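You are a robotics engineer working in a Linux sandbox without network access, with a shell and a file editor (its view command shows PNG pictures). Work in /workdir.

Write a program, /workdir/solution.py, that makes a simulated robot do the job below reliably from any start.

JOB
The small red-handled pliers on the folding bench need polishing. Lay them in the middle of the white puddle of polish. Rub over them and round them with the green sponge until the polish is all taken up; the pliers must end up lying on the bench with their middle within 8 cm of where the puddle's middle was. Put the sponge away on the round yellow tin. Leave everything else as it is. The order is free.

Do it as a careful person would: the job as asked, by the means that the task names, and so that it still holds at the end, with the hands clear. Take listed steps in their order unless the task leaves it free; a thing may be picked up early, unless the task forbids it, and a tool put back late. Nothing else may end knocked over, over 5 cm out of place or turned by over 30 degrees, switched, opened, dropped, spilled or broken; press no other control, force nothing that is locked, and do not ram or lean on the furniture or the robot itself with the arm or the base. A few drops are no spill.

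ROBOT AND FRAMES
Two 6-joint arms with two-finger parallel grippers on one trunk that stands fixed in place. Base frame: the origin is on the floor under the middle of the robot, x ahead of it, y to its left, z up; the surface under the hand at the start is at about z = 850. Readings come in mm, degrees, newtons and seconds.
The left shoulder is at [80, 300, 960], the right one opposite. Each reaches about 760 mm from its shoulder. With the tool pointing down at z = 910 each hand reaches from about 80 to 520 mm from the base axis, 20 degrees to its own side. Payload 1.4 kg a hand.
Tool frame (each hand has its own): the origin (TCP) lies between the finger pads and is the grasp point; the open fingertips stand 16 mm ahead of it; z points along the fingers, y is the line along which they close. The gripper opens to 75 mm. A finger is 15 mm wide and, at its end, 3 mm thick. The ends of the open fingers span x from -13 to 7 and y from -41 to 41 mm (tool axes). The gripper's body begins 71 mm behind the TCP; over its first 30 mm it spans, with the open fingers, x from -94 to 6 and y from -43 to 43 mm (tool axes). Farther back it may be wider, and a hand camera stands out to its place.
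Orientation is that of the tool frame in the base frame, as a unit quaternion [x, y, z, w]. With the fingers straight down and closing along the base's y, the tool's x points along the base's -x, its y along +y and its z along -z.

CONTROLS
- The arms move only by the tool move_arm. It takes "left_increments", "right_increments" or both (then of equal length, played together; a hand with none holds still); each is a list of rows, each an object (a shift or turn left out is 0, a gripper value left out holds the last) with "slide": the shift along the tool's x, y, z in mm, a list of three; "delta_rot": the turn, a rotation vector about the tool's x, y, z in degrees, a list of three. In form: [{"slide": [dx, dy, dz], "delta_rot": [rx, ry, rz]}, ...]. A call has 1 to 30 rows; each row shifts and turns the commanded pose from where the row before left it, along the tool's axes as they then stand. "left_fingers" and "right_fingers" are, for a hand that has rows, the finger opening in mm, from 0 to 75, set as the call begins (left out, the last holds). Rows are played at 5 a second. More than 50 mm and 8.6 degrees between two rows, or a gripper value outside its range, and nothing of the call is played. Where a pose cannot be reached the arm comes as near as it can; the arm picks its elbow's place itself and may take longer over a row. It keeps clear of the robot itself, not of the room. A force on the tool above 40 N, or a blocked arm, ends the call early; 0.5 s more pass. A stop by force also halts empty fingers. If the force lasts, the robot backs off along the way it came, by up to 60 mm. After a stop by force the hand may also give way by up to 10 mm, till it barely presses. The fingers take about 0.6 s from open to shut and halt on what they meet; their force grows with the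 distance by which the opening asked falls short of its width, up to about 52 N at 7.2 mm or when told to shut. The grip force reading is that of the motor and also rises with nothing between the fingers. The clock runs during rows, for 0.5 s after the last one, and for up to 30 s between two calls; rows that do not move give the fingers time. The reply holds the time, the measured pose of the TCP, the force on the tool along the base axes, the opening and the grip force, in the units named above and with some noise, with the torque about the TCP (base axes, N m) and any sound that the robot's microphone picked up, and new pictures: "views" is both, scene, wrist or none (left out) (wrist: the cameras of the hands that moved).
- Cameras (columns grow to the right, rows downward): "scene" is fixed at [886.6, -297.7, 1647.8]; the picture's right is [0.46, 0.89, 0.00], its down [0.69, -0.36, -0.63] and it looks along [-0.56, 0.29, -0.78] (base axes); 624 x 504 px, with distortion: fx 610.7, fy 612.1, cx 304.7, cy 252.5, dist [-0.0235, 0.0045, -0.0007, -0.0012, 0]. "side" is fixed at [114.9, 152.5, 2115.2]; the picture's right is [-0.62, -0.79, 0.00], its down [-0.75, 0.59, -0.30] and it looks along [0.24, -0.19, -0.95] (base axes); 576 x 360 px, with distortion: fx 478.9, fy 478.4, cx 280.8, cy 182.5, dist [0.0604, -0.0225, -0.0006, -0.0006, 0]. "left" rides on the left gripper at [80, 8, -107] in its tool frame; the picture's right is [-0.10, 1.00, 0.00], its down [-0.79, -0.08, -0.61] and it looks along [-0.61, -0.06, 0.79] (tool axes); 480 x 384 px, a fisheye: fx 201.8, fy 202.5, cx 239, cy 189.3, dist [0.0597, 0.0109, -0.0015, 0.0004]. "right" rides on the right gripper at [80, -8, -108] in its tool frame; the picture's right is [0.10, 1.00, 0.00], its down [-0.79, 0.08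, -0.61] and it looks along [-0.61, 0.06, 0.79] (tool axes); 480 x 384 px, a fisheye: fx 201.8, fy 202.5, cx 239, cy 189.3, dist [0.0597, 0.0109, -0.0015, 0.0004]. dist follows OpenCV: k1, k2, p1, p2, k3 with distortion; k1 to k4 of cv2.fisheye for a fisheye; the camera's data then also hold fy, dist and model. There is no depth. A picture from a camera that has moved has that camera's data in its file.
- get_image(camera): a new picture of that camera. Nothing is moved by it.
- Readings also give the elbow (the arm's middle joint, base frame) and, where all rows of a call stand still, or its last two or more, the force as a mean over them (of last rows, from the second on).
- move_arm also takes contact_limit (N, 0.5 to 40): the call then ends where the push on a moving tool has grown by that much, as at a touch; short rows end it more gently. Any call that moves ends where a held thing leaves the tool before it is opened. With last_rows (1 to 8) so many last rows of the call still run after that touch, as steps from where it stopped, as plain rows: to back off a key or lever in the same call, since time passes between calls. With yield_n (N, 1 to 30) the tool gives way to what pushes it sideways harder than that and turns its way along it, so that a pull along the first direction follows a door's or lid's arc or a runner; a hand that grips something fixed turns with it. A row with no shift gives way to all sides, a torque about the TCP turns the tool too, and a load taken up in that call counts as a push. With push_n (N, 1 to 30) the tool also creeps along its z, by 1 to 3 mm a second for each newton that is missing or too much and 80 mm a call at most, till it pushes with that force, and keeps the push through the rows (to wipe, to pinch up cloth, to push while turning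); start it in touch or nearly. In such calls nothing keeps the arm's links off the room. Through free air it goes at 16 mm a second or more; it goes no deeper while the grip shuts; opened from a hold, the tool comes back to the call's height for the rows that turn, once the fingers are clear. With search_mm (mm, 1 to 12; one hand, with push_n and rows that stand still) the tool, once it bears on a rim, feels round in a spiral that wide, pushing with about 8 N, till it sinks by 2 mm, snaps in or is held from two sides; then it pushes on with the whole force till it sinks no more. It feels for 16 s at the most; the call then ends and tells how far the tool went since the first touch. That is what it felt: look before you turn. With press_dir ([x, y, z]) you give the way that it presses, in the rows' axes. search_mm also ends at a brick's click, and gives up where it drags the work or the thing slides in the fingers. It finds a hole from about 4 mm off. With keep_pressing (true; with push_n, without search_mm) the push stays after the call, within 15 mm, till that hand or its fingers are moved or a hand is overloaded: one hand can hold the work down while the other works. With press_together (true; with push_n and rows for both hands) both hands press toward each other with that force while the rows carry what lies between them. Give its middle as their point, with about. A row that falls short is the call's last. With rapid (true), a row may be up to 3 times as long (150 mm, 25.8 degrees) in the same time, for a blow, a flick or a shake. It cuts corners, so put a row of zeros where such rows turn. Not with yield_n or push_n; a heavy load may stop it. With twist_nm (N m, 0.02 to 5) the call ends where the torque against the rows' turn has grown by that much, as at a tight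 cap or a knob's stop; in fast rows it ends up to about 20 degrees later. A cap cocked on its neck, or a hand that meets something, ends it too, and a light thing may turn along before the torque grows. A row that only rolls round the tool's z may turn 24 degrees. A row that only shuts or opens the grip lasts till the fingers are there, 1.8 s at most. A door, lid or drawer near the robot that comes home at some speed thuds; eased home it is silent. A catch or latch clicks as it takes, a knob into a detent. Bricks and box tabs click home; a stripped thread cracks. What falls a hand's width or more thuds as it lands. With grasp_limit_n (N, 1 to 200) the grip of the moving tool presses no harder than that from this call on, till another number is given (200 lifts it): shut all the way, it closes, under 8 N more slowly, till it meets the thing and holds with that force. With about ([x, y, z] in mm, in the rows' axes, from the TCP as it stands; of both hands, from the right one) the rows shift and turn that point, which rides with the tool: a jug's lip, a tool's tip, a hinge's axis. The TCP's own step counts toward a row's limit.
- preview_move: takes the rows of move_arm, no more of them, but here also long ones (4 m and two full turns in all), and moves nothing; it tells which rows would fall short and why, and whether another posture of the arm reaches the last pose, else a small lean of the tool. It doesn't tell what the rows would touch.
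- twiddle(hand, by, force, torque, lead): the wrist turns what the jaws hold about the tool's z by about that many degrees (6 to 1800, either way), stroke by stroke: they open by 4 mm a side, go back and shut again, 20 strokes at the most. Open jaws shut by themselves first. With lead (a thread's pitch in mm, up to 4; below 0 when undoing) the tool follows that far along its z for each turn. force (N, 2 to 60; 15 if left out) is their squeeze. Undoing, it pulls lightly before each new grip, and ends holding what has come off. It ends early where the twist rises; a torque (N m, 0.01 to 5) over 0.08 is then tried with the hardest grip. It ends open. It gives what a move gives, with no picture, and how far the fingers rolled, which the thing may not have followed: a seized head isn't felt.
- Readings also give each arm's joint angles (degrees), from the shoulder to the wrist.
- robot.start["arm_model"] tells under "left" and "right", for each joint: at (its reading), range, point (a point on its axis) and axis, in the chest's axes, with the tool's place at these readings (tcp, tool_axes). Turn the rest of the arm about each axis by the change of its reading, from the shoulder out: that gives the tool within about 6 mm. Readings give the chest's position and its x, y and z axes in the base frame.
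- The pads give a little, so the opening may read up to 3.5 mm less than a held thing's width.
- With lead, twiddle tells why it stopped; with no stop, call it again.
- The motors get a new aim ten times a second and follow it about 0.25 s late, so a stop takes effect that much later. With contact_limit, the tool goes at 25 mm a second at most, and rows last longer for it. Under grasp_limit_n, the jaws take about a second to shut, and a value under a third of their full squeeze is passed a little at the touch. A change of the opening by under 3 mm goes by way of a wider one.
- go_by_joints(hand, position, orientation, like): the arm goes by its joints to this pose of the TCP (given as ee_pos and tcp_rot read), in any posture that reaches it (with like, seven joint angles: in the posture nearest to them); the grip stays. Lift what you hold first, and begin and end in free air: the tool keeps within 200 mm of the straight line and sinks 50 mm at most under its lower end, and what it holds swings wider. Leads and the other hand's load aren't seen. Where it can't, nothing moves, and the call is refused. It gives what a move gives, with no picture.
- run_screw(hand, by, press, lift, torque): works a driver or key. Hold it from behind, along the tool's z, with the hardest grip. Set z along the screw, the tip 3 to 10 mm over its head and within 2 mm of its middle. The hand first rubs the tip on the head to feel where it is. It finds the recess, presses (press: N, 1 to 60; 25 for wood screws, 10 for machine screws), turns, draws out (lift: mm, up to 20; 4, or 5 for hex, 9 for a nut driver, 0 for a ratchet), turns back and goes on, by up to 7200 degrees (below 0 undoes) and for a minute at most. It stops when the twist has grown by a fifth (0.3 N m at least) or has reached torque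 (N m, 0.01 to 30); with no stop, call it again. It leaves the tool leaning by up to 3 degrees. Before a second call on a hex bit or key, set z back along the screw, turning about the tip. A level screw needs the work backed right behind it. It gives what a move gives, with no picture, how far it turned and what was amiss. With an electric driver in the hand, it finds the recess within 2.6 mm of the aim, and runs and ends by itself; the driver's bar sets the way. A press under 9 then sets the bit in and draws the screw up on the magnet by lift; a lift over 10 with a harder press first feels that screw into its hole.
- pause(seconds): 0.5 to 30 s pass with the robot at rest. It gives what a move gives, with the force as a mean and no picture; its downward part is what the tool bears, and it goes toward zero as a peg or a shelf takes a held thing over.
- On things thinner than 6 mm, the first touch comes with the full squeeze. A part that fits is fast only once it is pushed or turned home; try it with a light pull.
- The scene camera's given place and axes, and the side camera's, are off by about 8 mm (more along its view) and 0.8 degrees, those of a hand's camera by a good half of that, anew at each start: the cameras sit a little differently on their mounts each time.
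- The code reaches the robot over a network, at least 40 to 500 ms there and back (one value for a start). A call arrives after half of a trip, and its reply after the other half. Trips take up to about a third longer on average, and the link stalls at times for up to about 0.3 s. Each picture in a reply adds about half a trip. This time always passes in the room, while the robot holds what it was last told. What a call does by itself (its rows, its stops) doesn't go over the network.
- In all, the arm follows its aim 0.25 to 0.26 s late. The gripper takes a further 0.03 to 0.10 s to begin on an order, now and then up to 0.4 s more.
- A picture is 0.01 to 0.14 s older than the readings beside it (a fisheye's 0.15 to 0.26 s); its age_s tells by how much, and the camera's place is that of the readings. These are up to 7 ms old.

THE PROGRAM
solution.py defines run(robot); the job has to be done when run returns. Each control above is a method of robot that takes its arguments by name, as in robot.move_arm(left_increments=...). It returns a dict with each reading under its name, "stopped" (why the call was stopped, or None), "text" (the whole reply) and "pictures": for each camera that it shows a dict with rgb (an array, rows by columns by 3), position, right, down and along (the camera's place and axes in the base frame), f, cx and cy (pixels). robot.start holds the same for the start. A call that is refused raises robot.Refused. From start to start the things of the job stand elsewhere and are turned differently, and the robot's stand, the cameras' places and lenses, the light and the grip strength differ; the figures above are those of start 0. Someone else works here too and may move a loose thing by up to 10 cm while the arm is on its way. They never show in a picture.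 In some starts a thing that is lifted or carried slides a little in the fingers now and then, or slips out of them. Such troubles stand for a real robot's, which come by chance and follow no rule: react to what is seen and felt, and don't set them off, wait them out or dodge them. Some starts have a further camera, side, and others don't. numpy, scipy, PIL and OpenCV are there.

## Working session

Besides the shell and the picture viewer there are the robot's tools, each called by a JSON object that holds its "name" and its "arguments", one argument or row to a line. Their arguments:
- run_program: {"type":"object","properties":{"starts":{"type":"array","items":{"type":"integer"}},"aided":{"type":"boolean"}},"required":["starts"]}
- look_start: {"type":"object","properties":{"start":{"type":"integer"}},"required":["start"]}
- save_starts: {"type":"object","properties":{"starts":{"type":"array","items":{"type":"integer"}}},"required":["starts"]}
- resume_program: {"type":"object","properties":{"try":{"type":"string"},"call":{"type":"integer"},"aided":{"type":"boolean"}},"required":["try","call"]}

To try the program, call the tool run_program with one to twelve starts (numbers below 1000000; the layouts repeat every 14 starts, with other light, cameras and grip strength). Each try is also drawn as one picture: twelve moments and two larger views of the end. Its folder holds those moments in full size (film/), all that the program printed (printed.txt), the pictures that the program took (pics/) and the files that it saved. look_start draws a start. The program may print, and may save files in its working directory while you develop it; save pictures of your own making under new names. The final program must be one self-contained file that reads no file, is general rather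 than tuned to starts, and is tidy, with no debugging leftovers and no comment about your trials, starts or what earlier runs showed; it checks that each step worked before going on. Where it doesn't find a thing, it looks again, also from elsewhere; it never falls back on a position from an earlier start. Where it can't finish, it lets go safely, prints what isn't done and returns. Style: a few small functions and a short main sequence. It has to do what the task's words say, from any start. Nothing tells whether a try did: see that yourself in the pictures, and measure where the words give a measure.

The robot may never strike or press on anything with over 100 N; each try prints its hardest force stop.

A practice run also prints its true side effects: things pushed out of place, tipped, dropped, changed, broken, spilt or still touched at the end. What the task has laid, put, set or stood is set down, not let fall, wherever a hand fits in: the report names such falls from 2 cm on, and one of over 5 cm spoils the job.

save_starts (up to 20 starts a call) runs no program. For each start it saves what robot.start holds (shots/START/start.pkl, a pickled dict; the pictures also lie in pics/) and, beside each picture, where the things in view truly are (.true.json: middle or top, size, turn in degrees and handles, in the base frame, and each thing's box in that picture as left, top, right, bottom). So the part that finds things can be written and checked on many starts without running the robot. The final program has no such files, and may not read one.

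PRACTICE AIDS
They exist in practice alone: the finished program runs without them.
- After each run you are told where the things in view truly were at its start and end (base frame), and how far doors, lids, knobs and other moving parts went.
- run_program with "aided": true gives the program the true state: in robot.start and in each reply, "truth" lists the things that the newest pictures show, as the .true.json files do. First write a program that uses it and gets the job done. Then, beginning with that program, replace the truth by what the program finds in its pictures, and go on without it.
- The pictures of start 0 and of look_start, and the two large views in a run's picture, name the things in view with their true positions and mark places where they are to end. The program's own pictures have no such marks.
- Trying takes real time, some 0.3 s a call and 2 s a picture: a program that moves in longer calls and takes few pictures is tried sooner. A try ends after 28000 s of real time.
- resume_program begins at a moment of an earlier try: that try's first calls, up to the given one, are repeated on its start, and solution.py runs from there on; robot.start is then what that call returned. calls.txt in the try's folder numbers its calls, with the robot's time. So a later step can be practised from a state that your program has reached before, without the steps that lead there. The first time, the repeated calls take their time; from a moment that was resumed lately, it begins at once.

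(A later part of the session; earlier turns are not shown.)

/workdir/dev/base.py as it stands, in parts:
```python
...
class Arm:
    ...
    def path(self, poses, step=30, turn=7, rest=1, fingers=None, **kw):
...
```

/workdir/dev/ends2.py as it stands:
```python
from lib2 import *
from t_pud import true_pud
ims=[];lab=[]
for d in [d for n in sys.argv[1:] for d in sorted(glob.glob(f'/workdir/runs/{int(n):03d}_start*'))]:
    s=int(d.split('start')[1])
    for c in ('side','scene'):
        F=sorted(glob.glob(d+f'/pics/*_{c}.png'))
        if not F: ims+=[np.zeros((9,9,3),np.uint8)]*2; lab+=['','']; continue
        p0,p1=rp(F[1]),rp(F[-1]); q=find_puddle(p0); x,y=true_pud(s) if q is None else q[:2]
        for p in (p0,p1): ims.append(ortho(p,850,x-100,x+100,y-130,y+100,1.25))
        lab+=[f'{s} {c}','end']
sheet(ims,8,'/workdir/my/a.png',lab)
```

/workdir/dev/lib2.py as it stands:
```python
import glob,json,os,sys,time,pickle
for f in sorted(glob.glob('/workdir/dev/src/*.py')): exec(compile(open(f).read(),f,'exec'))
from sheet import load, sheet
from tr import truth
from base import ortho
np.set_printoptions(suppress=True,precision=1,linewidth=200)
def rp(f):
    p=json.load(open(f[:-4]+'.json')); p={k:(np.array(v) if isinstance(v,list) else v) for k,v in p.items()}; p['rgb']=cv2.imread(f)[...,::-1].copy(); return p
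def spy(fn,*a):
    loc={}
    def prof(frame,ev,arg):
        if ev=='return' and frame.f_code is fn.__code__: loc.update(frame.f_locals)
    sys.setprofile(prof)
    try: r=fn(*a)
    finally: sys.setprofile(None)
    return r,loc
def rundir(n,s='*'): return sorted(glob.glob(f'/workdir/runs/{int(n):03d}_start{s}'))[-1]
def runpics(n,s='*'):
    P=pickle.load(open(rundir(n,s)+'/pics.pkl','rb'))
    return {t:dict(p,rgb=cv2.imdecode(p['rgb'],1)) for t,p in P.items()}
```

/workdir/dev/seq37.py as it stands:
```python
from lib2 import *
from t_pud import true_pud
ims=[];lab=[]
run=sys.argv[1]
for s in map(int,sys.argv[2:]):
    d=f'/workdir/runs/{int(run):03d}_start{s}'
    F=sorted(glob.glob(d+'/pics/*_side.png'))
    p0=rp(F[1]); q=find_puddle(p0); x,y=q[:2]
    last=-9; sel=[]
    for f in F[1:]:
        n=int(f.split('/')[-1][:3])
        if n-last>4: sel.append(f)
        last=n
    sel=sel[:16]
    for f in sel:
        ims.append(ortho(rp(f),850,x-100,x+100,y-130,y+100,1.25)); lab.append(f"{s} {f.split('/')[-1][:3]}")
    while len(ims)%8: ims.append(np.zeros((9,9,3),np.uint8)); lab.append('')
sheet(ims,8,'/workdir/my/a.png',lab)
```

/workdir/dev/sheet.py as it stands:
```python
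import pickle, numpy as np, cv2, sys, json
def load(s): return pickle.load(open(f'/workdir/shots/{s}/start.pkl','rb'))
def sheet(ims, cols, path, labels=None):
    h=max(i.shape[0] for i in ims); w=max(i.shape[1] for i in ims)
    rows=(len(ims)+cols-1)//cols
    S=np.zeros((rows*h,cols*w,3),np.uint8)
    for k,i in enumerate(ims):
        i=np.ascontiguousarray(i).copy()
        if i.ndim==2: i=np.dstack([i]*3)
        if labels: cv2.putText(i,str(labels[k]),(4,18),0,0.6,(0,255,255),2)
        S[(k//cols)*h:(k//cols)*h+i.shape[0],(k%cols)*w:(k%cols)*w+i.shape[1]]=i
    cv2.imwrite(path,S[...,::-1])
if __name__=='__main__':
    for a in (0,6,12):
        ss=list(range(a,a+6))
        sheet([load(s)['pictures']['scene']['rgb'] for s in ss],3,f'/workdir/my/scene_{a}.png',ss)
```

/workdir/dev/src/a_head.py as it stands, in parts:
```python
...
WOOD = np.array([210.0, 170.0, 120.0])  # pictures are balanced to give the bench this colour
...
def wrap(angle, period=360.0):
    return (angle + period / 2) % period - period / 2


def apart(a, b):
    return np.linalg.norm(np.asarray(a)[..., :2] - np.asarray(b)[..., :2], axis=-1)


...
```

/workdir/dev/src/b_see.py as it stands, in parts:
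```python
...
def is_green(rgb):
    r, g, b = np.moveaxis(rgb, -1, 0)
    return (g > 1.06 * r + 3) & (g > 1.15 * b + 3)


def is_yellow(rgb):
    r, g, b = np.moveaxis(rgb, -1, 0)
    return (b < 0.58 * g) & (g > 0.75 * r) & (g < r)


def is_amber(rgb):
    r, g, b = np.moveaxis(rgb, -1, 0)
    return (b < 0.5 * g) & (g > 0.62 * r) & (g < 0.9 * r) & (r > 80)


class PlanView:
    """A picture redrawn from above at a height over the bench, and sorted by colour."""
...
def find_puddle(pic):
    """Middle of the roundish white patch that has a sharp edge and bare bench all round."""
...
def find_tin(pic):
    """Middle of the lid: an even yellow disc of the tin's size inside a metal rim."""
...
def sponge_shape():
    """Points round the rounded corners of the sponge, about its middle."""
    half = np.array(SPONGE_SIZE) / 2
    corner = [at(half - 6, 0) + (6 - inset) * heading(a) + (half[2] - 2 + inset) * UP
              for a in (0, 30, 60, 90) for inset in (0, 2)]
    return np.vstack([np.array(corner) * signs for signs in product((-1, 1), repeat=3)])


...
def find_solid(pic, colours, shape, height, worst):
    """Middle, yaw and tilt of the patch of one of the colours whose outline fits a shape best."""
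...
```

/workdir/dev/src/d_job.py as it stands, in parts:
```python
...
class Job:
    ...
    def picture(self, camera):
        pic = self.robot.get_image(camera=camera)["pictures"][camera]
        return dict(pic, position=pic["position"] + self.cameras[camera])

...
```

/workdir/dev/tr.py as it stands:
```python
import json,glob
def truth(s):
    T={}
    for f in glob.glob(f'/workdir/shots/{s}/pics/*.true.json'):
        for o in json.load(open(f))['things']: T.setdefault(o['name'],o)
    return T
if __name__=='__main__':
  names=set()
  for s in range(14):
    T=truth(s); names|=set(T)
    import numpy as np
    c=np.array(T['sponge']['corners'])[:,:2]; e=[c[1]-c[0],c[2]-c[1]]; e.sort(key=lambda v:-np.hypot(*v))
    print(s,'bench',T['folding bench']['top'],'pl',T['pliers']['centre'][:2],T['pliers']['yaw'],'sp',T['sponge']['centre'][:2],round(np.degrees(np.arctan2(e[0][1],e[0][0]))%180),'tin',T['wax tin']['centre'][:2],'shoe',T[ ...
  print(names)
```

View /workdir/my/a.png

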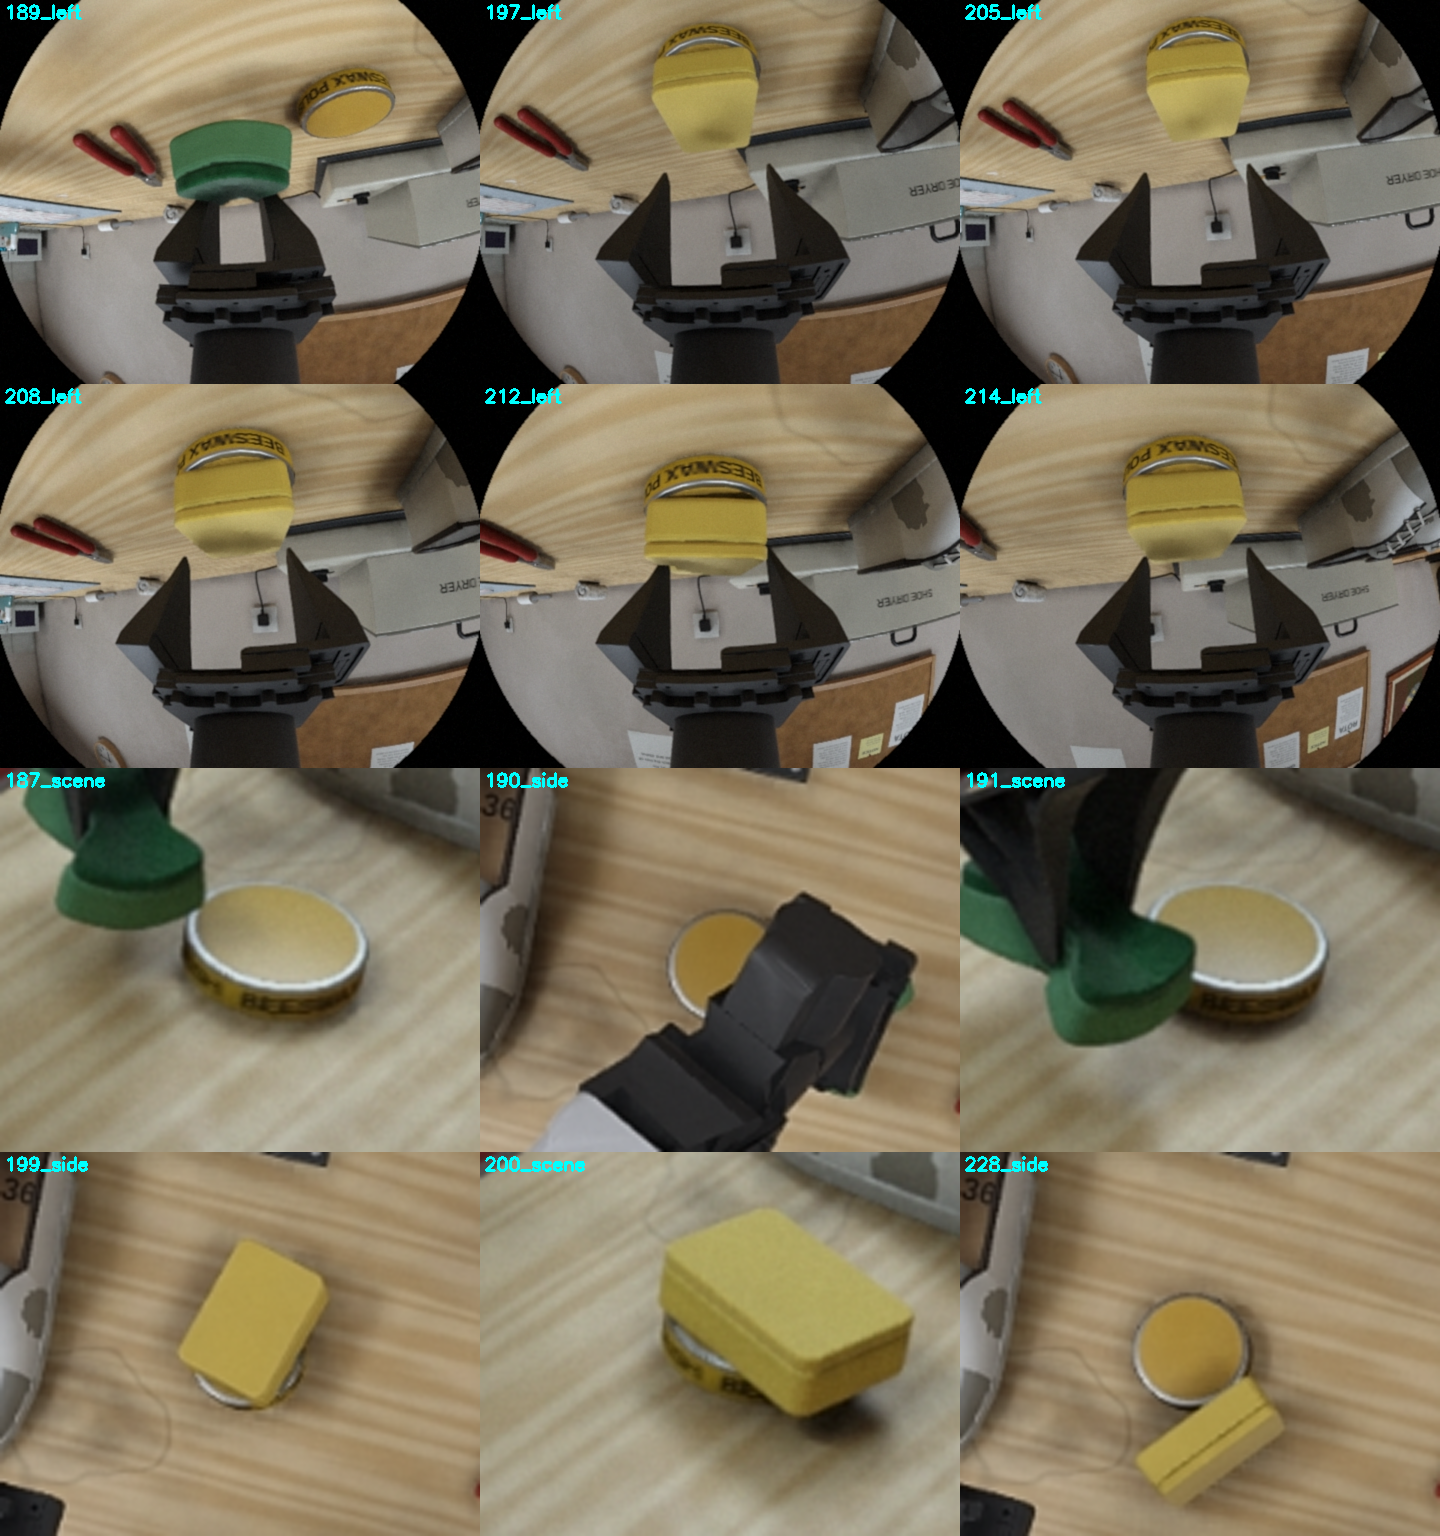

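```bash
cd /workdir; grep -l "sponge slipped" runs/*/printed.txt; grep -h Trouble runs/0{21,31,37,38}_*/printed.txt | sort | uniq -c | sort -rn; cd dev; cat > t_tinoff.py <<'EOF'
from lib2 import *
from multiprocessing import Pool
def one(s):
    P=load(s)['pictures']
    if 'side' not in P: return None
    a=[find_puddle(P[c]) for c in ('side','scene')]; b=[find_tin(P[c]) for c in ('side','scene')]
    if any(x is None for x in a+b): return None
    return s,((b[0]-b[1])-(a[0]-a[1]))[:2]
def two(d):
    F=[sorted(glob.glob(d+f'/pics/*_{c}.png')) for c in ('side','scene')]
    if min(map(len,F))<2: return None
    P=[rp(f[1]) for f in F]
    a=[find_puddle(p) for p in P]; b=[find_tin(p) for p in P]
    if any(x is None for x in a+b): return None
    return d[-3:],((b[0]-b[1])-(a[0]-a[1]))[:2]
if __name__=='__main__':
    with Pool(4) as p:
        R=[r for r in p.map(one,[int(x) for x in os.listdir('/workdir/shots')][:100]) if r]
        n=np.array([np.linalg.norm(r[1]) for r in R]); print(len(n),np.percentile(n,[50,90,99,100]))
        print([(r[0],r[1].round().tolist()) for r in p.map(two,sorted(glob.glob('/workdir/runs/03[78]_*'))) if r])
EOF
nproc; time python3 t_tinoff.py; ls /workdir/runs/038_start145; cat logger.py
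```

```text
runs/013_start0/printed.txt
runs/030_start31/printed.txt
runs/030_start32/printed.txt
runs/030_start33/printed.txt
runs/030_start34/printed.txt
runs/030_start35/printed.txt
runs/038_start145/printed.txt
     41 Trouble: the right hand does not find the pliers.
     28 Trouble: the pliers cannot be seen.
      9 Trouble: the pliers slipped out of the right hand.
      8 Trouble: the sponge cannot be seen.
      3 Trouble: someone has moved the pliers.
      2 Trouble: the pliers slipped out of the left hand.
      2 Trouble: the left hand does not find the pliers.
      1 Trouble: the sponge slipped out of the left hand.
      1 Trouble: the sponge does not lie on the middle of the tin.
      1 Trouble: the left hand was too near the other.
      1 Trouble: the fingers did not close on the whole width of the pliers.
2
97 [ 3.7  8.5 14.3 16.1]
[('124', [-4.0, -6.0]), ('125', [-2.0, -6.0]), ('126', [-1.0, -4.0]), ('127', [4.0, 0.0]), ('128', [3.0, 3.0]), ('129', [-1.0, 2.0]), ('130', [4.0, 2.0]), ('131', [-2.0, 3.0]), ('132', [8.0, 1.0]), ('133', [-4.0, -3.0]), ('134', [-2.0, 2.0]), ('135', [-0.0, 11.0]), ('136', [6.0, 1.0]), ('137', [4.0, 3.0]), ('138', [3.0, 2.0]), ('139', [0.0, -0.0]), ('140', [-1.0, 6.0]), ('141', [1.0, -1.0]), ('142', [2.0, 3.0]), ('143', [-1.0, -6.0]), ('144', [2.0, 5.0]), ('145', [4.0, -14.0]), ('146', [4.0, -2.0]), ('147', [-3.0, -0.0])]
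calls.txt
film
film.png
pics
printed.txt
solution.py


# ======== development logger
import time as _time, pickle as _pickle
np.set_printoptions(suppress=True, precision=1, linewidth=220)
_S = {"depth": 0, "t0": _time.time(), "t": 0, "truth": {}, "log": open("log.txt", "w"), "pic": "", "last": {}}
def _fmt(x):
    if isinstance(x, Hand): return x.side
    if isinstance(x, Job) or callable(x): return ""
    if isinstance(x, dict): return "<%s>" % x.get("tag", "")
    if isinstance(x, np.ndarray):
        if x.shape == (3, 3): return "rot" + str(Rot.from_matrix(x).as_rotvec(degrees=True))
        if x.dtype == bool: return "cells%d" % x.sum()
        return str(x) if x.size < 9 else "n%d at %s" % (len(x), x.mean(0))
    if isinstance(x, (tuple, list)): return "(" + ",".join(_fmt(y) for y in x[:8]) + ")"
    if isinstance(x, float): return "%.1f" % x
    return str(x)[:60]
def _say(s):
    _S["log"].write("%d/%d/%d %s%s\n" % (_S.get("n", 0), _S["t"], _time.time() - _S["t0"], "  " * _S["depth"], s)); _S["log"].flush()
def _traced(f, name, enter):
    def g(*a, **k):
        args = " ".join(_fmt(x) for x in a)
        if enter: _say(name + " " + args); _S["depth"] += 1
        try: r = f(*a, **k)
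        except Exception as e:
            if not getattr(e, "said", 0): _say("!! %s: %s" % (name, e)); e.said = 1
            raise
        finally:
            if enter: _S["depth"] -= 1
        if a and isinstance(a[0], Hand):
            h = a[0]; _say("%s %s -> %s | aim %s lag %s w %.1f sq %.1f F %s%s" % (name, args if name != "move" else h.side, _fmt(r), h.aim, h.tcp - h.aim[:3], h.width, h.squeeze, _S["last"].get(h.side + "_contact_force"), " cam %s" % h.camera_offset if name == "look" else ""))
        elif r is not None or not enter: _say("%s %s -> %s" % (name, "" if enter else args, _fmt(r)))
        return r
    g.__name__ = name
    return g
for _n in [n for n in globals() if n.startswith("find_") and n not in ("find_fingertips", "find_room", "find_solid")]: globals()[_n] = _traced(globals()[_n], _n, False)
for _n in [n for n, v in vars(Job).items() if callable(v) and n not in ("__init__", "picture", "places", "sponge_over", "hover", "agree", "locate", "attempt")]: setattr(Job, _n, _traced(getattr(Job, _n), _n, not _n.startswith(("find", "plan"))))
for _n in ("settle", "touch_down", "fingers", "look", "move", "correct"): setattr(Hand, _n, _traced(getattr(Hand, _n), _n, False))
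_td = Hand.touch_down
def _touch(self, *a, **k):
    _td(self, *a, **k)
    if "truth" in self.robot.start: self.robot.get_image(camera="scene")
Hand.touch_down = _touch
_lk = Hand.look
def _look(self):
    p = _lk(self); self.robot.pics[p["tag"]] = p; return p
Hand.look = _look
class _Spy:
    def __init__(self, robot): self._r = robot; self.start = robot.start; self.Refused = robot.Refused; self.n = 0; self.pics = {}
    def __getattr__(self, name):
        def call(**k):
            r = getattr(self._r, name)(**k); self.n += 1; _S["n"] = self.n
            if "time_s" in r:
                _S["t"] = r["time_s"]; _S["last"] = r
                for s in ("left", "right"):
                    if np.linalg.norm(r[s + "_contact_force"]) > 22: _say("!! force %s %s" % (s, r[s + "_contact_force"]))
            for l in r["text"].split("\n"):
                if "short by" in l or not l.startswith(("left", "right", "chest", "time_s", "taken", "stops so far")) and l.strip(): _say("!! text (call %d): %s" % (self.n, l[:200]))
            for c, p in r.get("pictures", {}).items():
                p["tag"] = "%d_%s" % (self.n, c); self.pics[p["tag"]] = p
            for o in r.get("truth", []):
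                if o["name"] in ("pliers", "sponge", "wax tin"):
                    s = "%s %s" % (o["centre"], [o.get(k) for k in ("yaw", "tilt", "top_z") if k in o])
                    if _S["truth"].get(o["name"]) != s: _S["truth"][o["name"]] = s; _say("   TRUE %s %s" % (o["name"], s))
            return r
        return call
_run = run
def run(robot):
    spy = _Spy(robot)
    try:
        _run(spy)
        for c in ("scene", "side"):
            if c in robot.start["pictures"]: spy.get_image(camera=c)
    finally:
        _pickle.dump({t: dict(p, rgb=cv2.imencode(".png", p["rgb"])[1]) for t, p in spy.pics.items()}, open("pics.pkl", "wb"))
real	1m6.198s
user	2m1.798s
sys	0m7.117s
```

```bash
cd /workdir/dev; cat > t_145.py <<'EOF'
from lib2 import *
d='/workdir/runs/038_start145/pics/'
ims=[];lab=[]
for n in '197_left 205_left 208_left 212_left 214_left'.split():
    p=rp(d+n+'.png')
    rgb = cv2.GaussianBlur(p["rgb"].astype(np.float32), (0, 0), 0.7) * PlanView(p).gain
    m=ndi.binary_closing(ndi.binary_opening(is_yellow(rgb)),iterations=5)
    im=p['rgb'].copy(); im[m&~ndi.binary_erosion(m)]=(255,0,255)
    r,g,b=np.moveaxis(rgb,-1,0)
    for x in (im,np.uint8(np.clip((g/r-0.6)/0.4,0,1)*255),np.uint8(np.clip((b/g)/0.8,0,1)*255),np.uint8(is_amber(rgb)*255)):
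        ims.append(cv2.resize(x[0:200,130:330],(300,300))); lab.append(n)
sheet(ims,4,'/workdir/my/a.png',lab)
EOF
python3 t_145.py
```

```text
/workdir/dev/t_145.py:10: RuntimeWarning: divide by zero encountered in divide
  for x in (im,np.uint8(np.clip((g/r-0.6)/0.4,0,1)*255),np.uint8(np.clip((b/g)/0.8,0,1)*255),np.uint8(is_amber(rgb)*255)):
```

View /workdir/my/a.png

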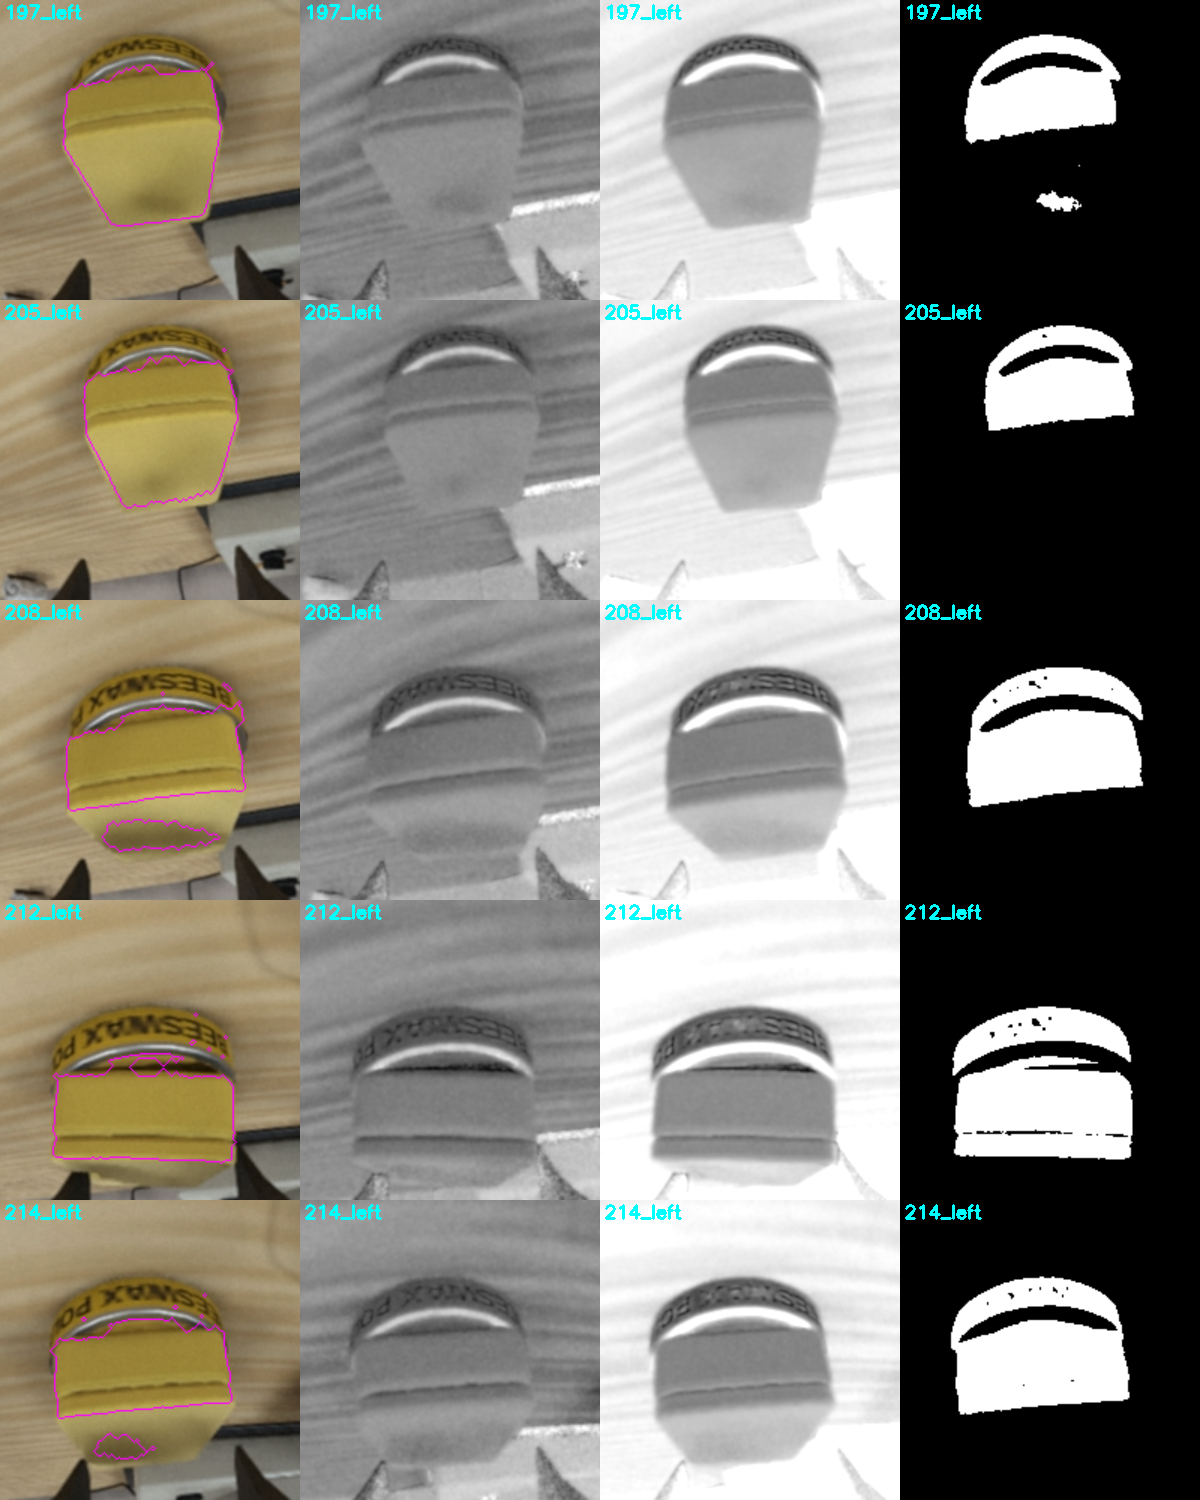

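```bash
cd /workdir/dev; cat x_drop.py; ls /workdir/runs | sed 's/_start/ /' | awk '{a[$1]=a[$1]" "$2} END{for(k in a) print k,a[k]}' | sort; cat > t_y.py <<'EOF'
from lib2 import *
D={}
for d in sorted(glob.glob('/workdir/runs/0[123]*_start*')):
    if os.path.exists(d+'/pics.pkl'):
        try: P=pickle.load(open(d+'/pics.pkl','rb'))
        except Exception: continue
        P={t:dict(p,rgb=cv2.imdecode(p['rgb'],1)) for t,p in P.items() if t.endswith('left') and p['rgb'].ndim<3}
    else:
        P={f.split('/')[-1][:-4]:rp(f) for f in sorted(glob.glob(d+'/pics/*_left.png'))}
    for t,p in P.items():
        if p['position'][2]>1030: continue
        rgb=p['rgb'][:190,120:360].astype(np.float32)
        r,g,b=np.moveaxis(rgb*WOOD/np.median(rgb[:100].reshape(-1,3),0),-1,0)
        if ((g>1.06*r+3)&(g>1.15*b+3)).sum()>1500: continue
        if ((b<0.58*g)&(g>0.75*r)&(g<r)).sum()<2500: continue
        D[d.split('/')[-1].replace('_start','/')+'/'+t[:-5]]=p
print(len(D),list(D))
pickle.dump(D,open('/tmp/yellow.pkl','wb'))
EOF
time python3 t_y.py
```

```text
_D = {"n": 0}
def _drop(job):
    h = job.rubber; _say("DROP"); h.fingers(75); h.fingers(28)
def _case(job):
    x = [o for o in job.robot.start["truth"] if o["name"] == "wax tin"][0]["centre"]
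    return {(613, 244): 0, (613, 130): 1, (569, 119): 2, (515, 200): 3, (545, 241): 4, (684, 131): 5}.get((round(x[0]), round(x[1])))
_rub = Job.rub
def _rub2(self, path, height=0.0, press=13, turn=0.0):
    _D["n"] += 1; c = _case(self)
    if (c, _D["n"]) in ((1, 2), (2, 7), (4, 8)):
        self.rubber.move(self.sponge_over(np.array(path[0]) - (0, 20 * (c == 4)), CARRY, turn)); _drop(self)
    if (c, _D["n"]) == (3, 6): _drop(self)
    return _rub(self, path, height, press, turn)
Job.rub = _rub2
_at = Job.approach_tin
def _at2(self):
    r = _at(self)
    if _case(self) == 5 and not _D.get("t"):
        _D["t"] = 1; self.rubber.shift([10, 40, 0]); _drop(self)
    return r
Job.approach_tin = _at2
002  3
003  3
004  3
005  3
008  3
009  3
010  0 1 6 7
011  1
012  1
013  0 1 11 4 8 9
014  4
015  4
016  0 1 10 11 12 13 2 4 5 6
017  0 12 13 3 4 5 9
018  14 15 17 21
019  14 15 22 23
020  14 15 16 20 21 22 24 25
021  100 101 102 103 104 105 106 107 108 109 110 111
029  1015 1028 1036 1037 106 1074 1099 1112 16 25
030  16 28 29 31 32 33 34 35
031  112 113 114 115 116 117 118 119 120 121 122 123
033  1 2 7 8 9
034  1 2 22 7 8 9
035  120
036  11 22 7 8 9
037  124 125 126 127 128 129 130 131 132 133 134 135
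038  136 137 138 139 140 141 142 143 144 145 146 147
110 ['010/0/124', '010/1/208', '010/1/210', '010/1/212', '010/1/230', '010/1/232', '010/1/250', '010/1/252', '017/4/69', '017/4/101', '017/4/134', '017/4/148', '017/4/155', '020/15/185', '020/21/175', '020/21/183', '020/21/186', '020/21/197', '020/21/206', '020/22/209', '021/100/163', '021/103/168', '021/104/172', '021/105/152', '021/106/419', '021/108/179', '021/109/155', '021/110/170', '021/111/160', '029/1015/164', '029/1036/230', '029/1037/495', '029/25/249', '030/16/175', '030/28/195', '030/28/203', '030/28/206', '030/28/208', '030/28/210', '030/28/212', '030/28/223', '030/28/232', '030/28/241', '030/28/244', '030/28/246', '030/28/248', '030/28/250', '030/28/262', '030/28/270', '030/29/170', '030/31/217', '030/32/198', '030/33/196', '030/33/215', '030/33/222', '030/33/229', '030/33/236', '030/33/243', '031/112/000', '031/113/000', '031/113/191', '031/114/000', '031/115/000', '031/115/196', '031/116/000', '031/116/203', '031/117/000', '031/117/241', '031/118/000', '031/118/187', '031/119/000', '031/120/000', '031/120/391', '031/121/000', '031/123/000', '031/123/196', '037/124/188', '037/125/000', '037/125/200', '037/126/000', '037/126/217', '037/127/000', '037/127/185', '037/128/000', '037/130/000', '037/131/226', '037/132/000', '037/133/000', '037/134/000', '037/134/196', '037/135/000', '037/135/191', '038/136/000', '038/137/203', '038/138/194', '038/139/000', '038/139/182', '038/140/000', '038/141/000', '038/141/210', '038/142/000', '038/145/000', '038/145/197', '038/145/205', '038/145/208', '038/145/212', '038/145/214', '038/145/331', '038/146/188', '038/147/000']
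real	0m10.799s
user	0m8.143s
sys	0m1.784s
```

```bash
cd /workdir/dev; cat /workdir/runs/030_start28/printed.txt; cat > t_y2.py <<'EOF'
from lib2 import *
D=pickle.load(open('/tmp/yellow.pkl','rb'))
D={k:p for k,p in D.items() if not k.endswith('/000') and not k.startswith(('017','020/21','030/33'))}
for d in sorted(glob.glob('/workdir/runs/03[178]_start*')):
    f=sorted(glob.glob(d+'/pics/*_left.png'))[-1]
    D[d.split('/')[-1].replace('_start','/')+'/'+f.split('/')[-1][:3]]=rp(f)
pickle.dump(D,open('/tmp/yellow2.pkl','wb'))
print(len(D))
ims=[];lab=[]
for k,p in sorted(D.items()):
    rgb = cv2.GaussianBlur(p["rgb"].astype(np.float32), (0, 0), 0.7) * PlanView(p).gain
    r,g,b=np.moveaxis(rgb+0.01,-1,0)
    m=ndi.binary_closing(ndi.binary_opening(is_yellow(rgb)),iterations=5)
    n=(b<0.7*g)&(g>0.75*r)&(g<r)&(g/r-0.6*b/g>0.435)
    n=ndi.binary_closing(ndi.binary_opening(n),iterations=5)
    im=p['rgb'].copy(); im[m&~ndi.binary_erosion(m)]=(255,0,255); im[n&~ndi.binary_erosion(n)]=(0,0,255)
    ims.append(im[0:200,160:320]); lab.append(k[1:])
sheet(ims,11,'/workdir/my/a.png',lab)
EOF
time python3 t_y2.py
```

```text
Trouble: the sponge does not lie on the middle of the tin.
Trouble: the sponge does not lie on the middle of the tin.
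84
real	0m4.988s
user	0m4.533s
sys	0m0.726s
```

View /workdir/my/a.png

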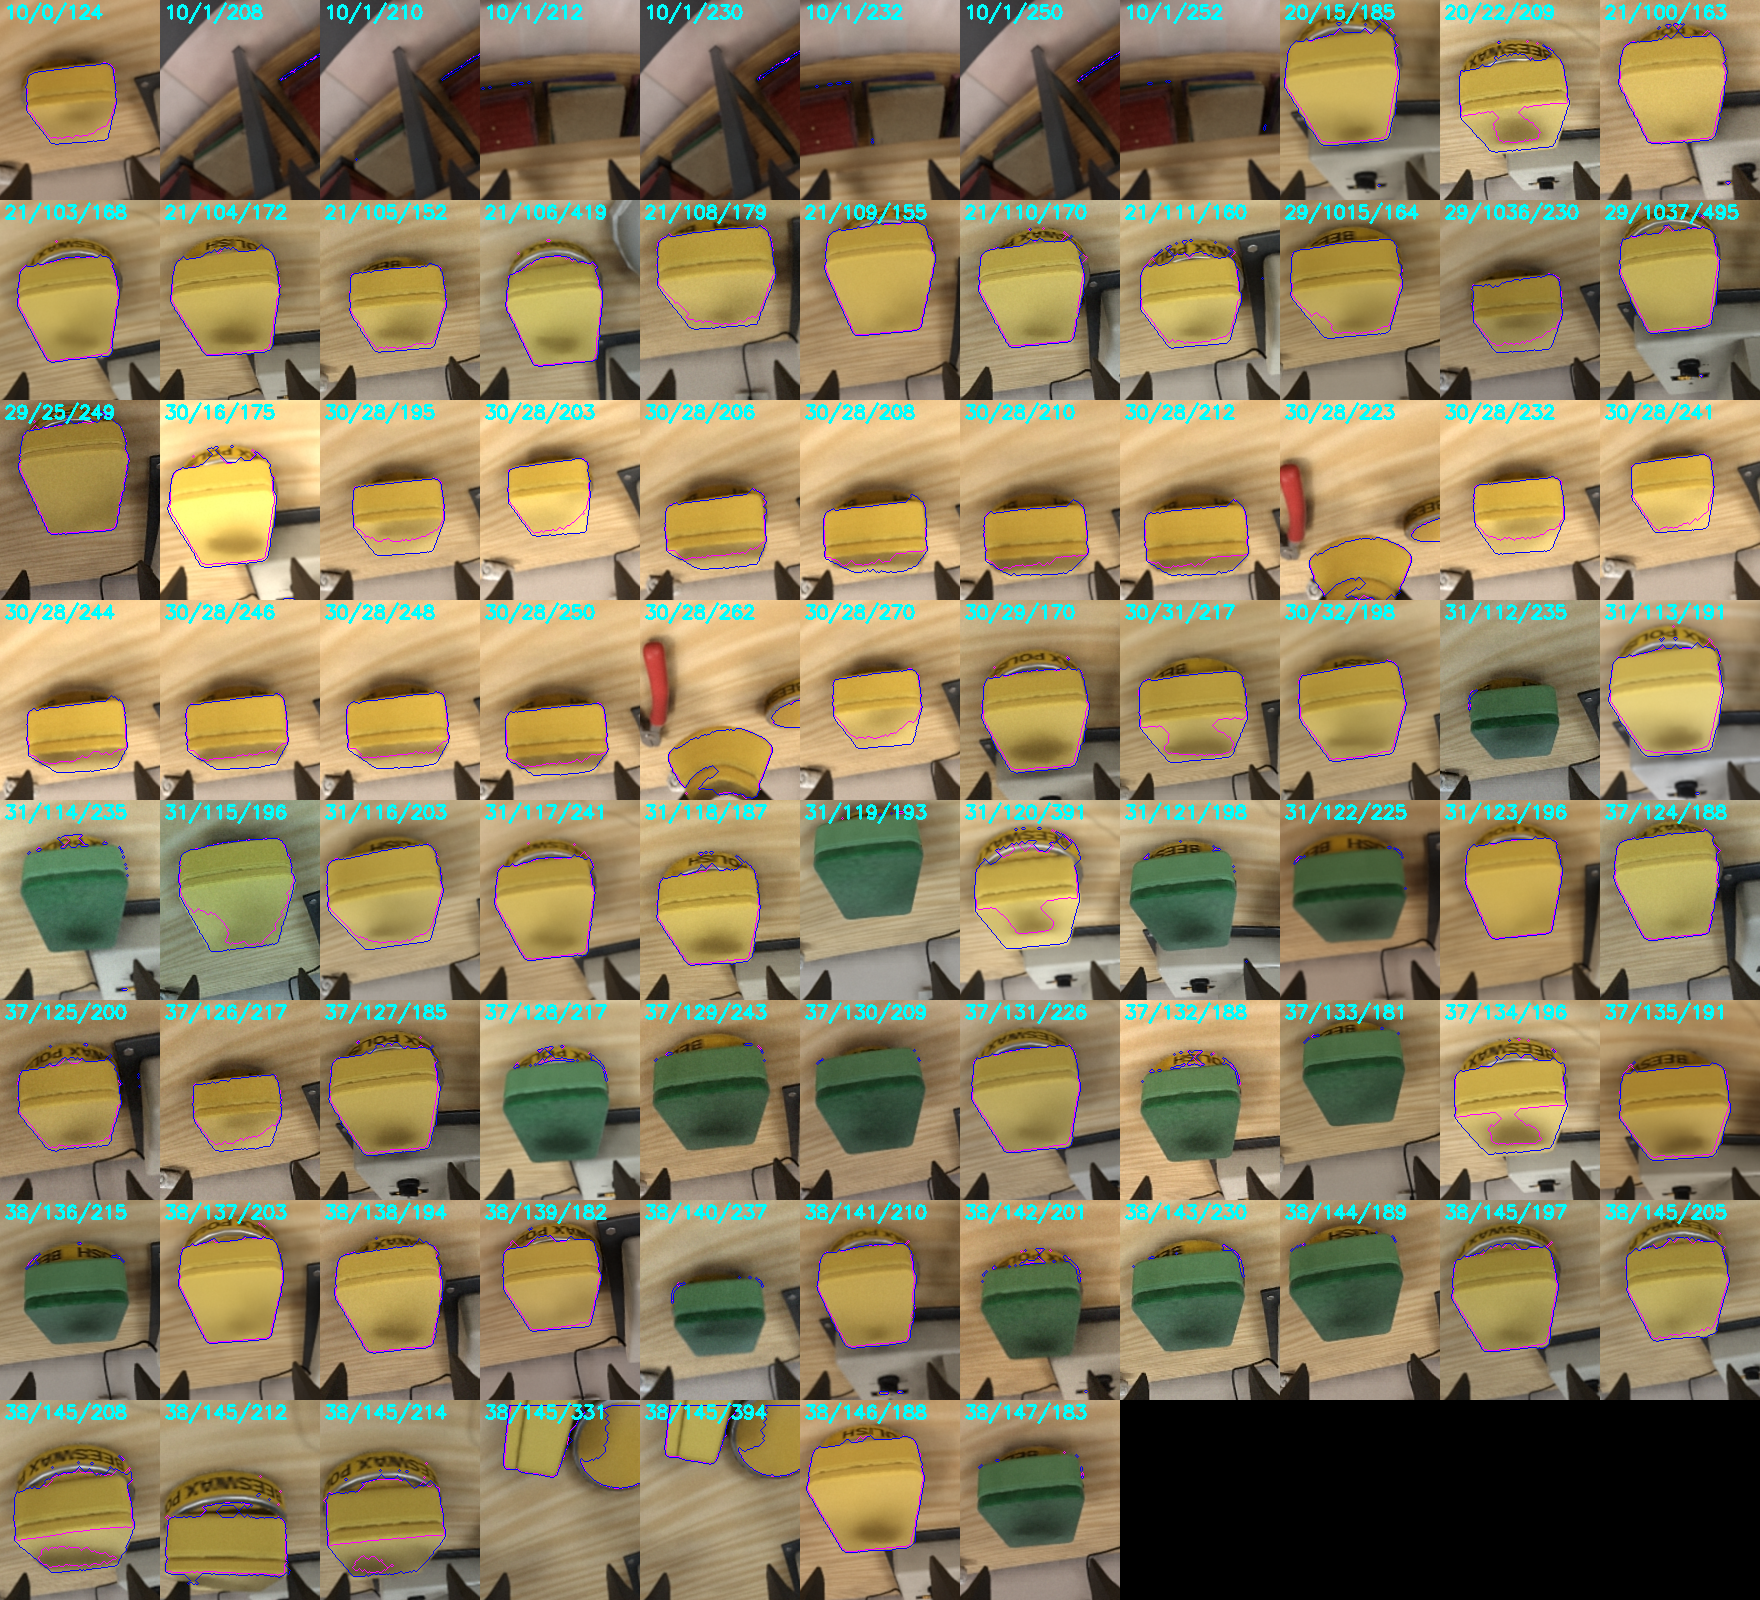

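```bash
cd /workdir/dev; cp -r src src_v6; cat > t_y3.py <<'EOF'
import lib2
from lib2 import *
D=pickle.load(open('/tmp/yellow2.pkl','rb'))
old=is_yellow
def mk(lo,th,it):
    def f(rgb):
        r,g,b=np.moveaxis(rgb,-1,0)
        m=(g > lo*r)&(g<r)&(b < g*np.minimum(0.7,(g/(r+.01)-th)/0.6))
        return ndi.binary_opening(m,iterations=it) if it else m
    return f
V={'old':old,'a':mk(.75,.435,0),'b':mk(.77,.435,0),'c':mk(.75,.435,2),'d':mk(.76,.435,3)}
R={v:[] for v in V}
for k,p in sorted(D.items()):
    if k.startswith('010/1') or k in('030/28/223','030/28/262','038/145/331','038/145/394'): continue
    rgb=p['rgb']*PlanView(p).gain
    if is_green(rgb)[:200,160:320].sum()>3000: continue
    line=k
    for v,f in V.items():
        r=find_solid(p,(f,),sponge_shape(),34,2.0)
        t=np.nan if r is None else np.degrees(np.arccos(r[2][2,2]))
        R[v].append(t); line+=' | None' if r is None else ' | %s %4.0f t%2.0f'%(r[0].round(),wrap(r[1],180),t)
    if k.startswith(('038/145','030/28','020/22','031/120','037/134')): print(line)
for v in V: print(v,len(R[v]),np.isnan(R[v]).sum(),np.nanpercentile(R[v],[50,90,100]))
EOF
time python3 t_y3.py
```

```text
020/22/209 | None | [596. 294. 883.]    0 t 6 | [597. 293. 885.]   -2 t 2 | [596. 293. 885.]   -2 t 1 | [597. 293. 885.]   -2 t 1
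030/28/195 | [694.  11. 879.]  -26 t11 | [694.  12. 887.]  -25 t 1 | [694.  12. 888.]  -24 t 1 | [694.  13. 887.]  -25 t 1 | [694.  13. 887.]  -24 t 1
030/28/203 | [692.   8. 881.]  -30 t 8 | [692.  11. 887.]  -25 t 1 | [693.  11. 887.]  -25 t 1 | [693.  11. 887.]  -25 t 1 | [693.  11. 887.]  -25 t 0
030/28/206 | [695.  13. 879.]  -26 t 9 | [694.  15. 885.]  -25 t 2 | [696.  13. 886.]  -26 t 1 | [694.  15. 885.]  -26 t 1 | [695.  13. 885.]  -26 t 0
030/28/208 | [696.  13. 879.]  -22 t 8 | [695.  14. 884.]  -23 t 3 | None | [696.  12. 885.]  -25 t 2 | [696.  12. 885.]  -25 t 2
030/28/210 | [695.  12. 881.]  -23 t 6 | [694.  13. 886.]  -22 t 2 | [695.  11. 886.]  -24 t 1 | [694.  12. 886.]  -24 t 0 | [695.  11. 886.]  -24 t 1
030/28/212 | [696.  12. 881.]  -22 t 6 | [695.  13. 885.]  -22 t 2 | [696.  11. 886.]  -24 t 1 | [695.  11. 886.]  -24 t 1 | [696.  11. 886.]  -24 t 1
030/28/232 | [695.  14. 879.]  -27 t11 | [695.  15. 887.]  -25 t 1 | [696.  15. 888.]  -25 t 1 | [695.  15. 887.]  -25 t 1 | [696.  16. 887.]  -25 t 1
030/28/241 | [695.  11. 881.]  -29 t 7 | [694.  14. 886.]  -26 t 0 | [695.  14. 886.]  -26 t 1 | [694.  14. 886.]  -26 t 0 | [694.  14. 887.]  -26 t 0
030/28/244 | [695.  13. 879.]  -27 t 8 | [695.  15. 885.]  -25 t 2 | [695.  15. 885.]  -26 t 1 | [695.  15. 885.]  -26 t 0 | [695.  14. 885.]  -27 t 1
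030/28/246 | [695.  13. 880.]  -28 t 7 | [695.  16. 885.]  -25 t 0 | [695.  15. 886.]  -26 t 1 | [695.  16. 885.]  -25 t 0 | [695.  15. 885.]  -26 t 0
030/28/248 | [696.  15. 880.]  -25 t 7 | [695.  16. 886.]  -26 t 0 | [695.  15. 886.]  -26 t 1 | [695.  16. 886.]  -26 t 0 | [695.  15. 886.]  -26 t 1
030/28/250 | [694.  12. 881.]  -28 t 7 | [694.  14. 886.]  -26 t 0 | [694.  14. 886.]  -26 t 0 | [694.  14. 886.]  -26 t 0 | [694.  13. 886.]  -26 t 0
030/28/270 | [696.  18. 880.]  -27 t10 | [696.  20. 888.]  -23 t 1 | [697.  20. 888.]  -23 t 1 | [696.  20. 888.]  -23 t 1 | [697.  20. 888.]  -23 t 1
031/120/391 | None | None | [583. 273. 889.]   -2 t 1 | [580. 274. 889.]   -2 t 3 | [583. 273. 889.]   -2 t 1
037/134/196 | [583. 277. 879.]   -3 t 7 | [581. 277. 886.]   -3 t 1 | [583. 276. 886.]   -3 t 1 | [581. 277. 886.]   -4 t 1 | [582. 276. 886.]   -4 t 1
038/145/197 | [537. 191. 891.]  -15 t 2 | [540. 189. 892.]  -14 t 5 | [540. 189. 893.]  -14 t 4 | [540. 189. 892.]  -14 t 4 | [540. 189. 892.]  -14 t 4
038/145/205 | [540. 188. 890.]  -15 t 1 | [539. 188. 893.]  -14 t 4 | [540. 188. 894.]  -13 t 3 | [540. 188. 893.]  -14 t 4 | [540. 188. 894.]  -14 t 3
038/145/208 | [535. 199. 877.]   -1 t20 | [535. 192. 892.]  -13 t 3 | [539. 190. 892.]  -14 t 2 | [537. 191. 892.]  -14 t 2 | [538. 190. 892.]  -13 t 2
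038/145/212 | [538. 186. 887.]  -16 t10 | [537. 187. 892.]  -17 t 6 | [538. 187. 893.]  -16 t 6 | [541. 190. 890.]   -9 t10 | [541. 191. 890.]   -7 t10
038/145/214 | [540. 194. 877.]    0 t17 | [539. 195. 892.]    2 t 3 | [541. 196. 892.]    2 t 2 | [540. 195. 892.]    2 t 2 | [541. 195. 892.]    2 t 2
old 57 4 [ 5.   9.6 19.6]
a 57 3 [3.  5.  8.3]
b 57 1 [1.5 4.6 8.2]
c 57 0 [1.6 4.6 9.6]
d 57 0 [1.7 4.4 9.7]
real	0m22.391s
user	0m19.767s
sys	0m3.177s
```

```bash
cd /workdir/dev; cat > t_y4.py <<'EOF'
from lib2 import *
old=is_yellow
def mk(lo,th,it):
    def f(rgb):
        r,g,b=np.moveaxis(rgb,-1,0)
        m=(g > lo*r)&(g<r)&(b < g*np.minimum(0.7,(g/(r+.01)-th)/0.6))
        return ndi.binary_opening(m,iterations=it) if it else m
    return f
V={'old':old,'c':mk(.75,.435,2),'d':mk(.76,.435,3),'e':mk(.76,.44,2)}
R={}
for d in sorted(glob.glob('/workdir/runs/03[178]_start*')):
    if d.endswith('145'): continue
    for c in ('side','scene'):
        F=sorted(glob.glob(d+f'/pics/*_{c}.png'))
        if not F: continue
        p=rp(F[-1]); t=find_tin(rp(F[1]))
        if t is None: continue
        if find_solid(p,(is_green,),sponge_shape(),34,7.5) is not None and apart(find_solid(p,(is_green,),sponge_shape(),34,7.5)[0],t)<40: continue
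        line=d[-3:]+' '+c
        for v,f in V.items():
            r=find_solid(p,(f,),sponge_shape(),34,7.5)
            line+=' | None' if r is None else ' | %s %4.0f'%((r[0]-t)[:2].round(),wrap(r[1],180))
        print(line)
EOF
time python3 t_y4.py
```

```text
113 side | [10. -3.]    0 | [11. -2.]    0 | [11. -2.]    0 | [11. -2.]    0
113 scene | [12.  1.]    1 | [11. -0.]    1 | [11. -0.]    1 | [11. -0.]    1
115 side | [-19.   6.]  -24 | [-18.   8.]  -25 | [-18.   9.]  -24 | [-17.   8.]  -22
115 scene | [-19.   7.]  -28 | [-21.  10.]  -24 | None | None
116 side | [-3. -4.]  -19 | [-2. -3.]  -22 | [-2. -3.]  -20 | [-2. -3.]  -21
116 scene | [-2. -2.]  -22 | [-4.  0.]  -21 | [-5.  1.]  -21 | [-5.  1.]  -21
117 side | [ 8. -6.]  -13 | [10. -5.]  -14 | [11. -4.]  -16 | [11. -4.]  -15
117 scene | [12. -4.]  -15 | [11. -3.]  -14 | [ 9. -2.]  -14 | [10. -2.]  -14
118 side | [ 7. -3.]   -6 | [8. 0.]   -8 | [9. 2.]   -7 | [10.  1.]   -7
118 scene | [5. 8.]   -8 | [ 5. 12.]   -9 | None | None
120 side | [14. -5.]   -1 | [15. -3.]   -1 | [16. -2.]   -2 | [16. -2.]   -2
120 scene | [15.  0.]   -2 | [14. -0.]   -3 | [13.  5.]   -5 | [13.  3.]   -3
123 side | [10. -7.]  -11 | [ 9. -5.]  -12 | [ 9. -3.]  -12 | [ 9. -3.]  -12
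123 scene | [ 8. -2.]  -15 | [8. 2.]  -16 | None | [ 8. 12.]   47
124 side | [ 4. -5.]  -11 | [ 5. -5.]  -11 | [ 5. -5.]  -11 | [ 5. -5.]  -11
124 scene | [ 4. -7.]  -12 | [ 5. -5.]  -12 | [ 5. -3.]  -12 | [ 5. -3.]  -12
125 side | [ 5. -1.]  -16 | [ 5. -2.]  -16 | [ 5. -2.]  -14 | [ 5. -1.]  -16
125 scene | None | None | None | None
126 side | [-7.  5.]  -29 | [-5.  5.]  -29 | [-5.  5.]  -30 | [-5.  6.]  -29
126 scene | [-6.  5.]  -24 | [-5.  4.]  -24 | [-2.  2.]  -23 | [-4.  4.]  -24
127 side | [ 6. -5.]    0 | [ 8. -5.]    0 | [ 9. -4.]   -1 | [ 8. -4.]   -1
127 scene | [ 5. -6.]    2 | [ 4. -6.]    1 | [ 4. -7.]    1 | [ 4. -6.]    1
131 side | [10. -4.]  -14 | [11. -2.]  -14 | [11. -2.]  -14 | [11. -2.]  -14
131 scene | [ 8. -2.]  -16 | [ 5. -3.]  -16 | [ 4. -3.]  -17 | [ 5. -3.]  -17
134 side | [ 8. -4.]   -2 | [ 6. -2.]   -2 | [ 6. -2.]   -3 | [ 6. -2.]   -2
134 scene | [ 5. -2.]   -2 | [ 2. -2.]   -3 | [ 2. -2.]   -3 | [ 2. -2.]   -3
135 side | [2. 5.]    8 | [1. 5.]    8 | [1. 6.]    7 | [1. 5.]    8
135 scene | [-0.  9.]   10 | [-1. 10.]    7 | None | None
137 side | [13. -6.]  -11 | [13. -4.]  -12 | [13. -4.]  -11 | [13. -4.]  -12
137 scene | [10. -3.]   -9 | [10.  1.]   -7 | None | [ 8. 11.]   67
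138 side | [ 3. -4.]  -10 | [ 3. -4.]  -11 | [ 3. -4.]  -10 | [ 3. -4.]  -10
138 scene | [ 1. -4.]  -11 | [ 0. -2.]  -10 | [-2.  1.]   -7 | [-2.  1.]   -7
139 side | [ 6. -3.]  -16 | [ 7. -4.]  -16 | [ 7. -4.]  -16 | [ 7. -3.]  -16
139 scene | None | None | None | None
141 side | [11. -5.]   -0 | [12. -3.]   -0 | [11. -2.]   -1 | [12. -2.]   -0
141 scene | [10. -4.]    1 | [10. -4.]    1 | [10. -5.]    1 | [10. -4.]    1
146 side | [5. 0.]   -7 | [5. 1.]   -7 | [6. 2.]   -8 | [6. 1.]   -7
146 scene | [7. 0.]   -6 | [ 6. -0.]   -6 | [ 5. -1.]   -7 | [ 6. -1.]   -7
real	0m35.733s
user	0m36.730s
sys	0m4.432s
```

```bash
cd /workdir/dev; python3 ends2.py 38; cp /workdir/my/a.png /workdir/my/ends38.png; python3 seq37.py 38 140 141 142
```

```text
(no output)
```

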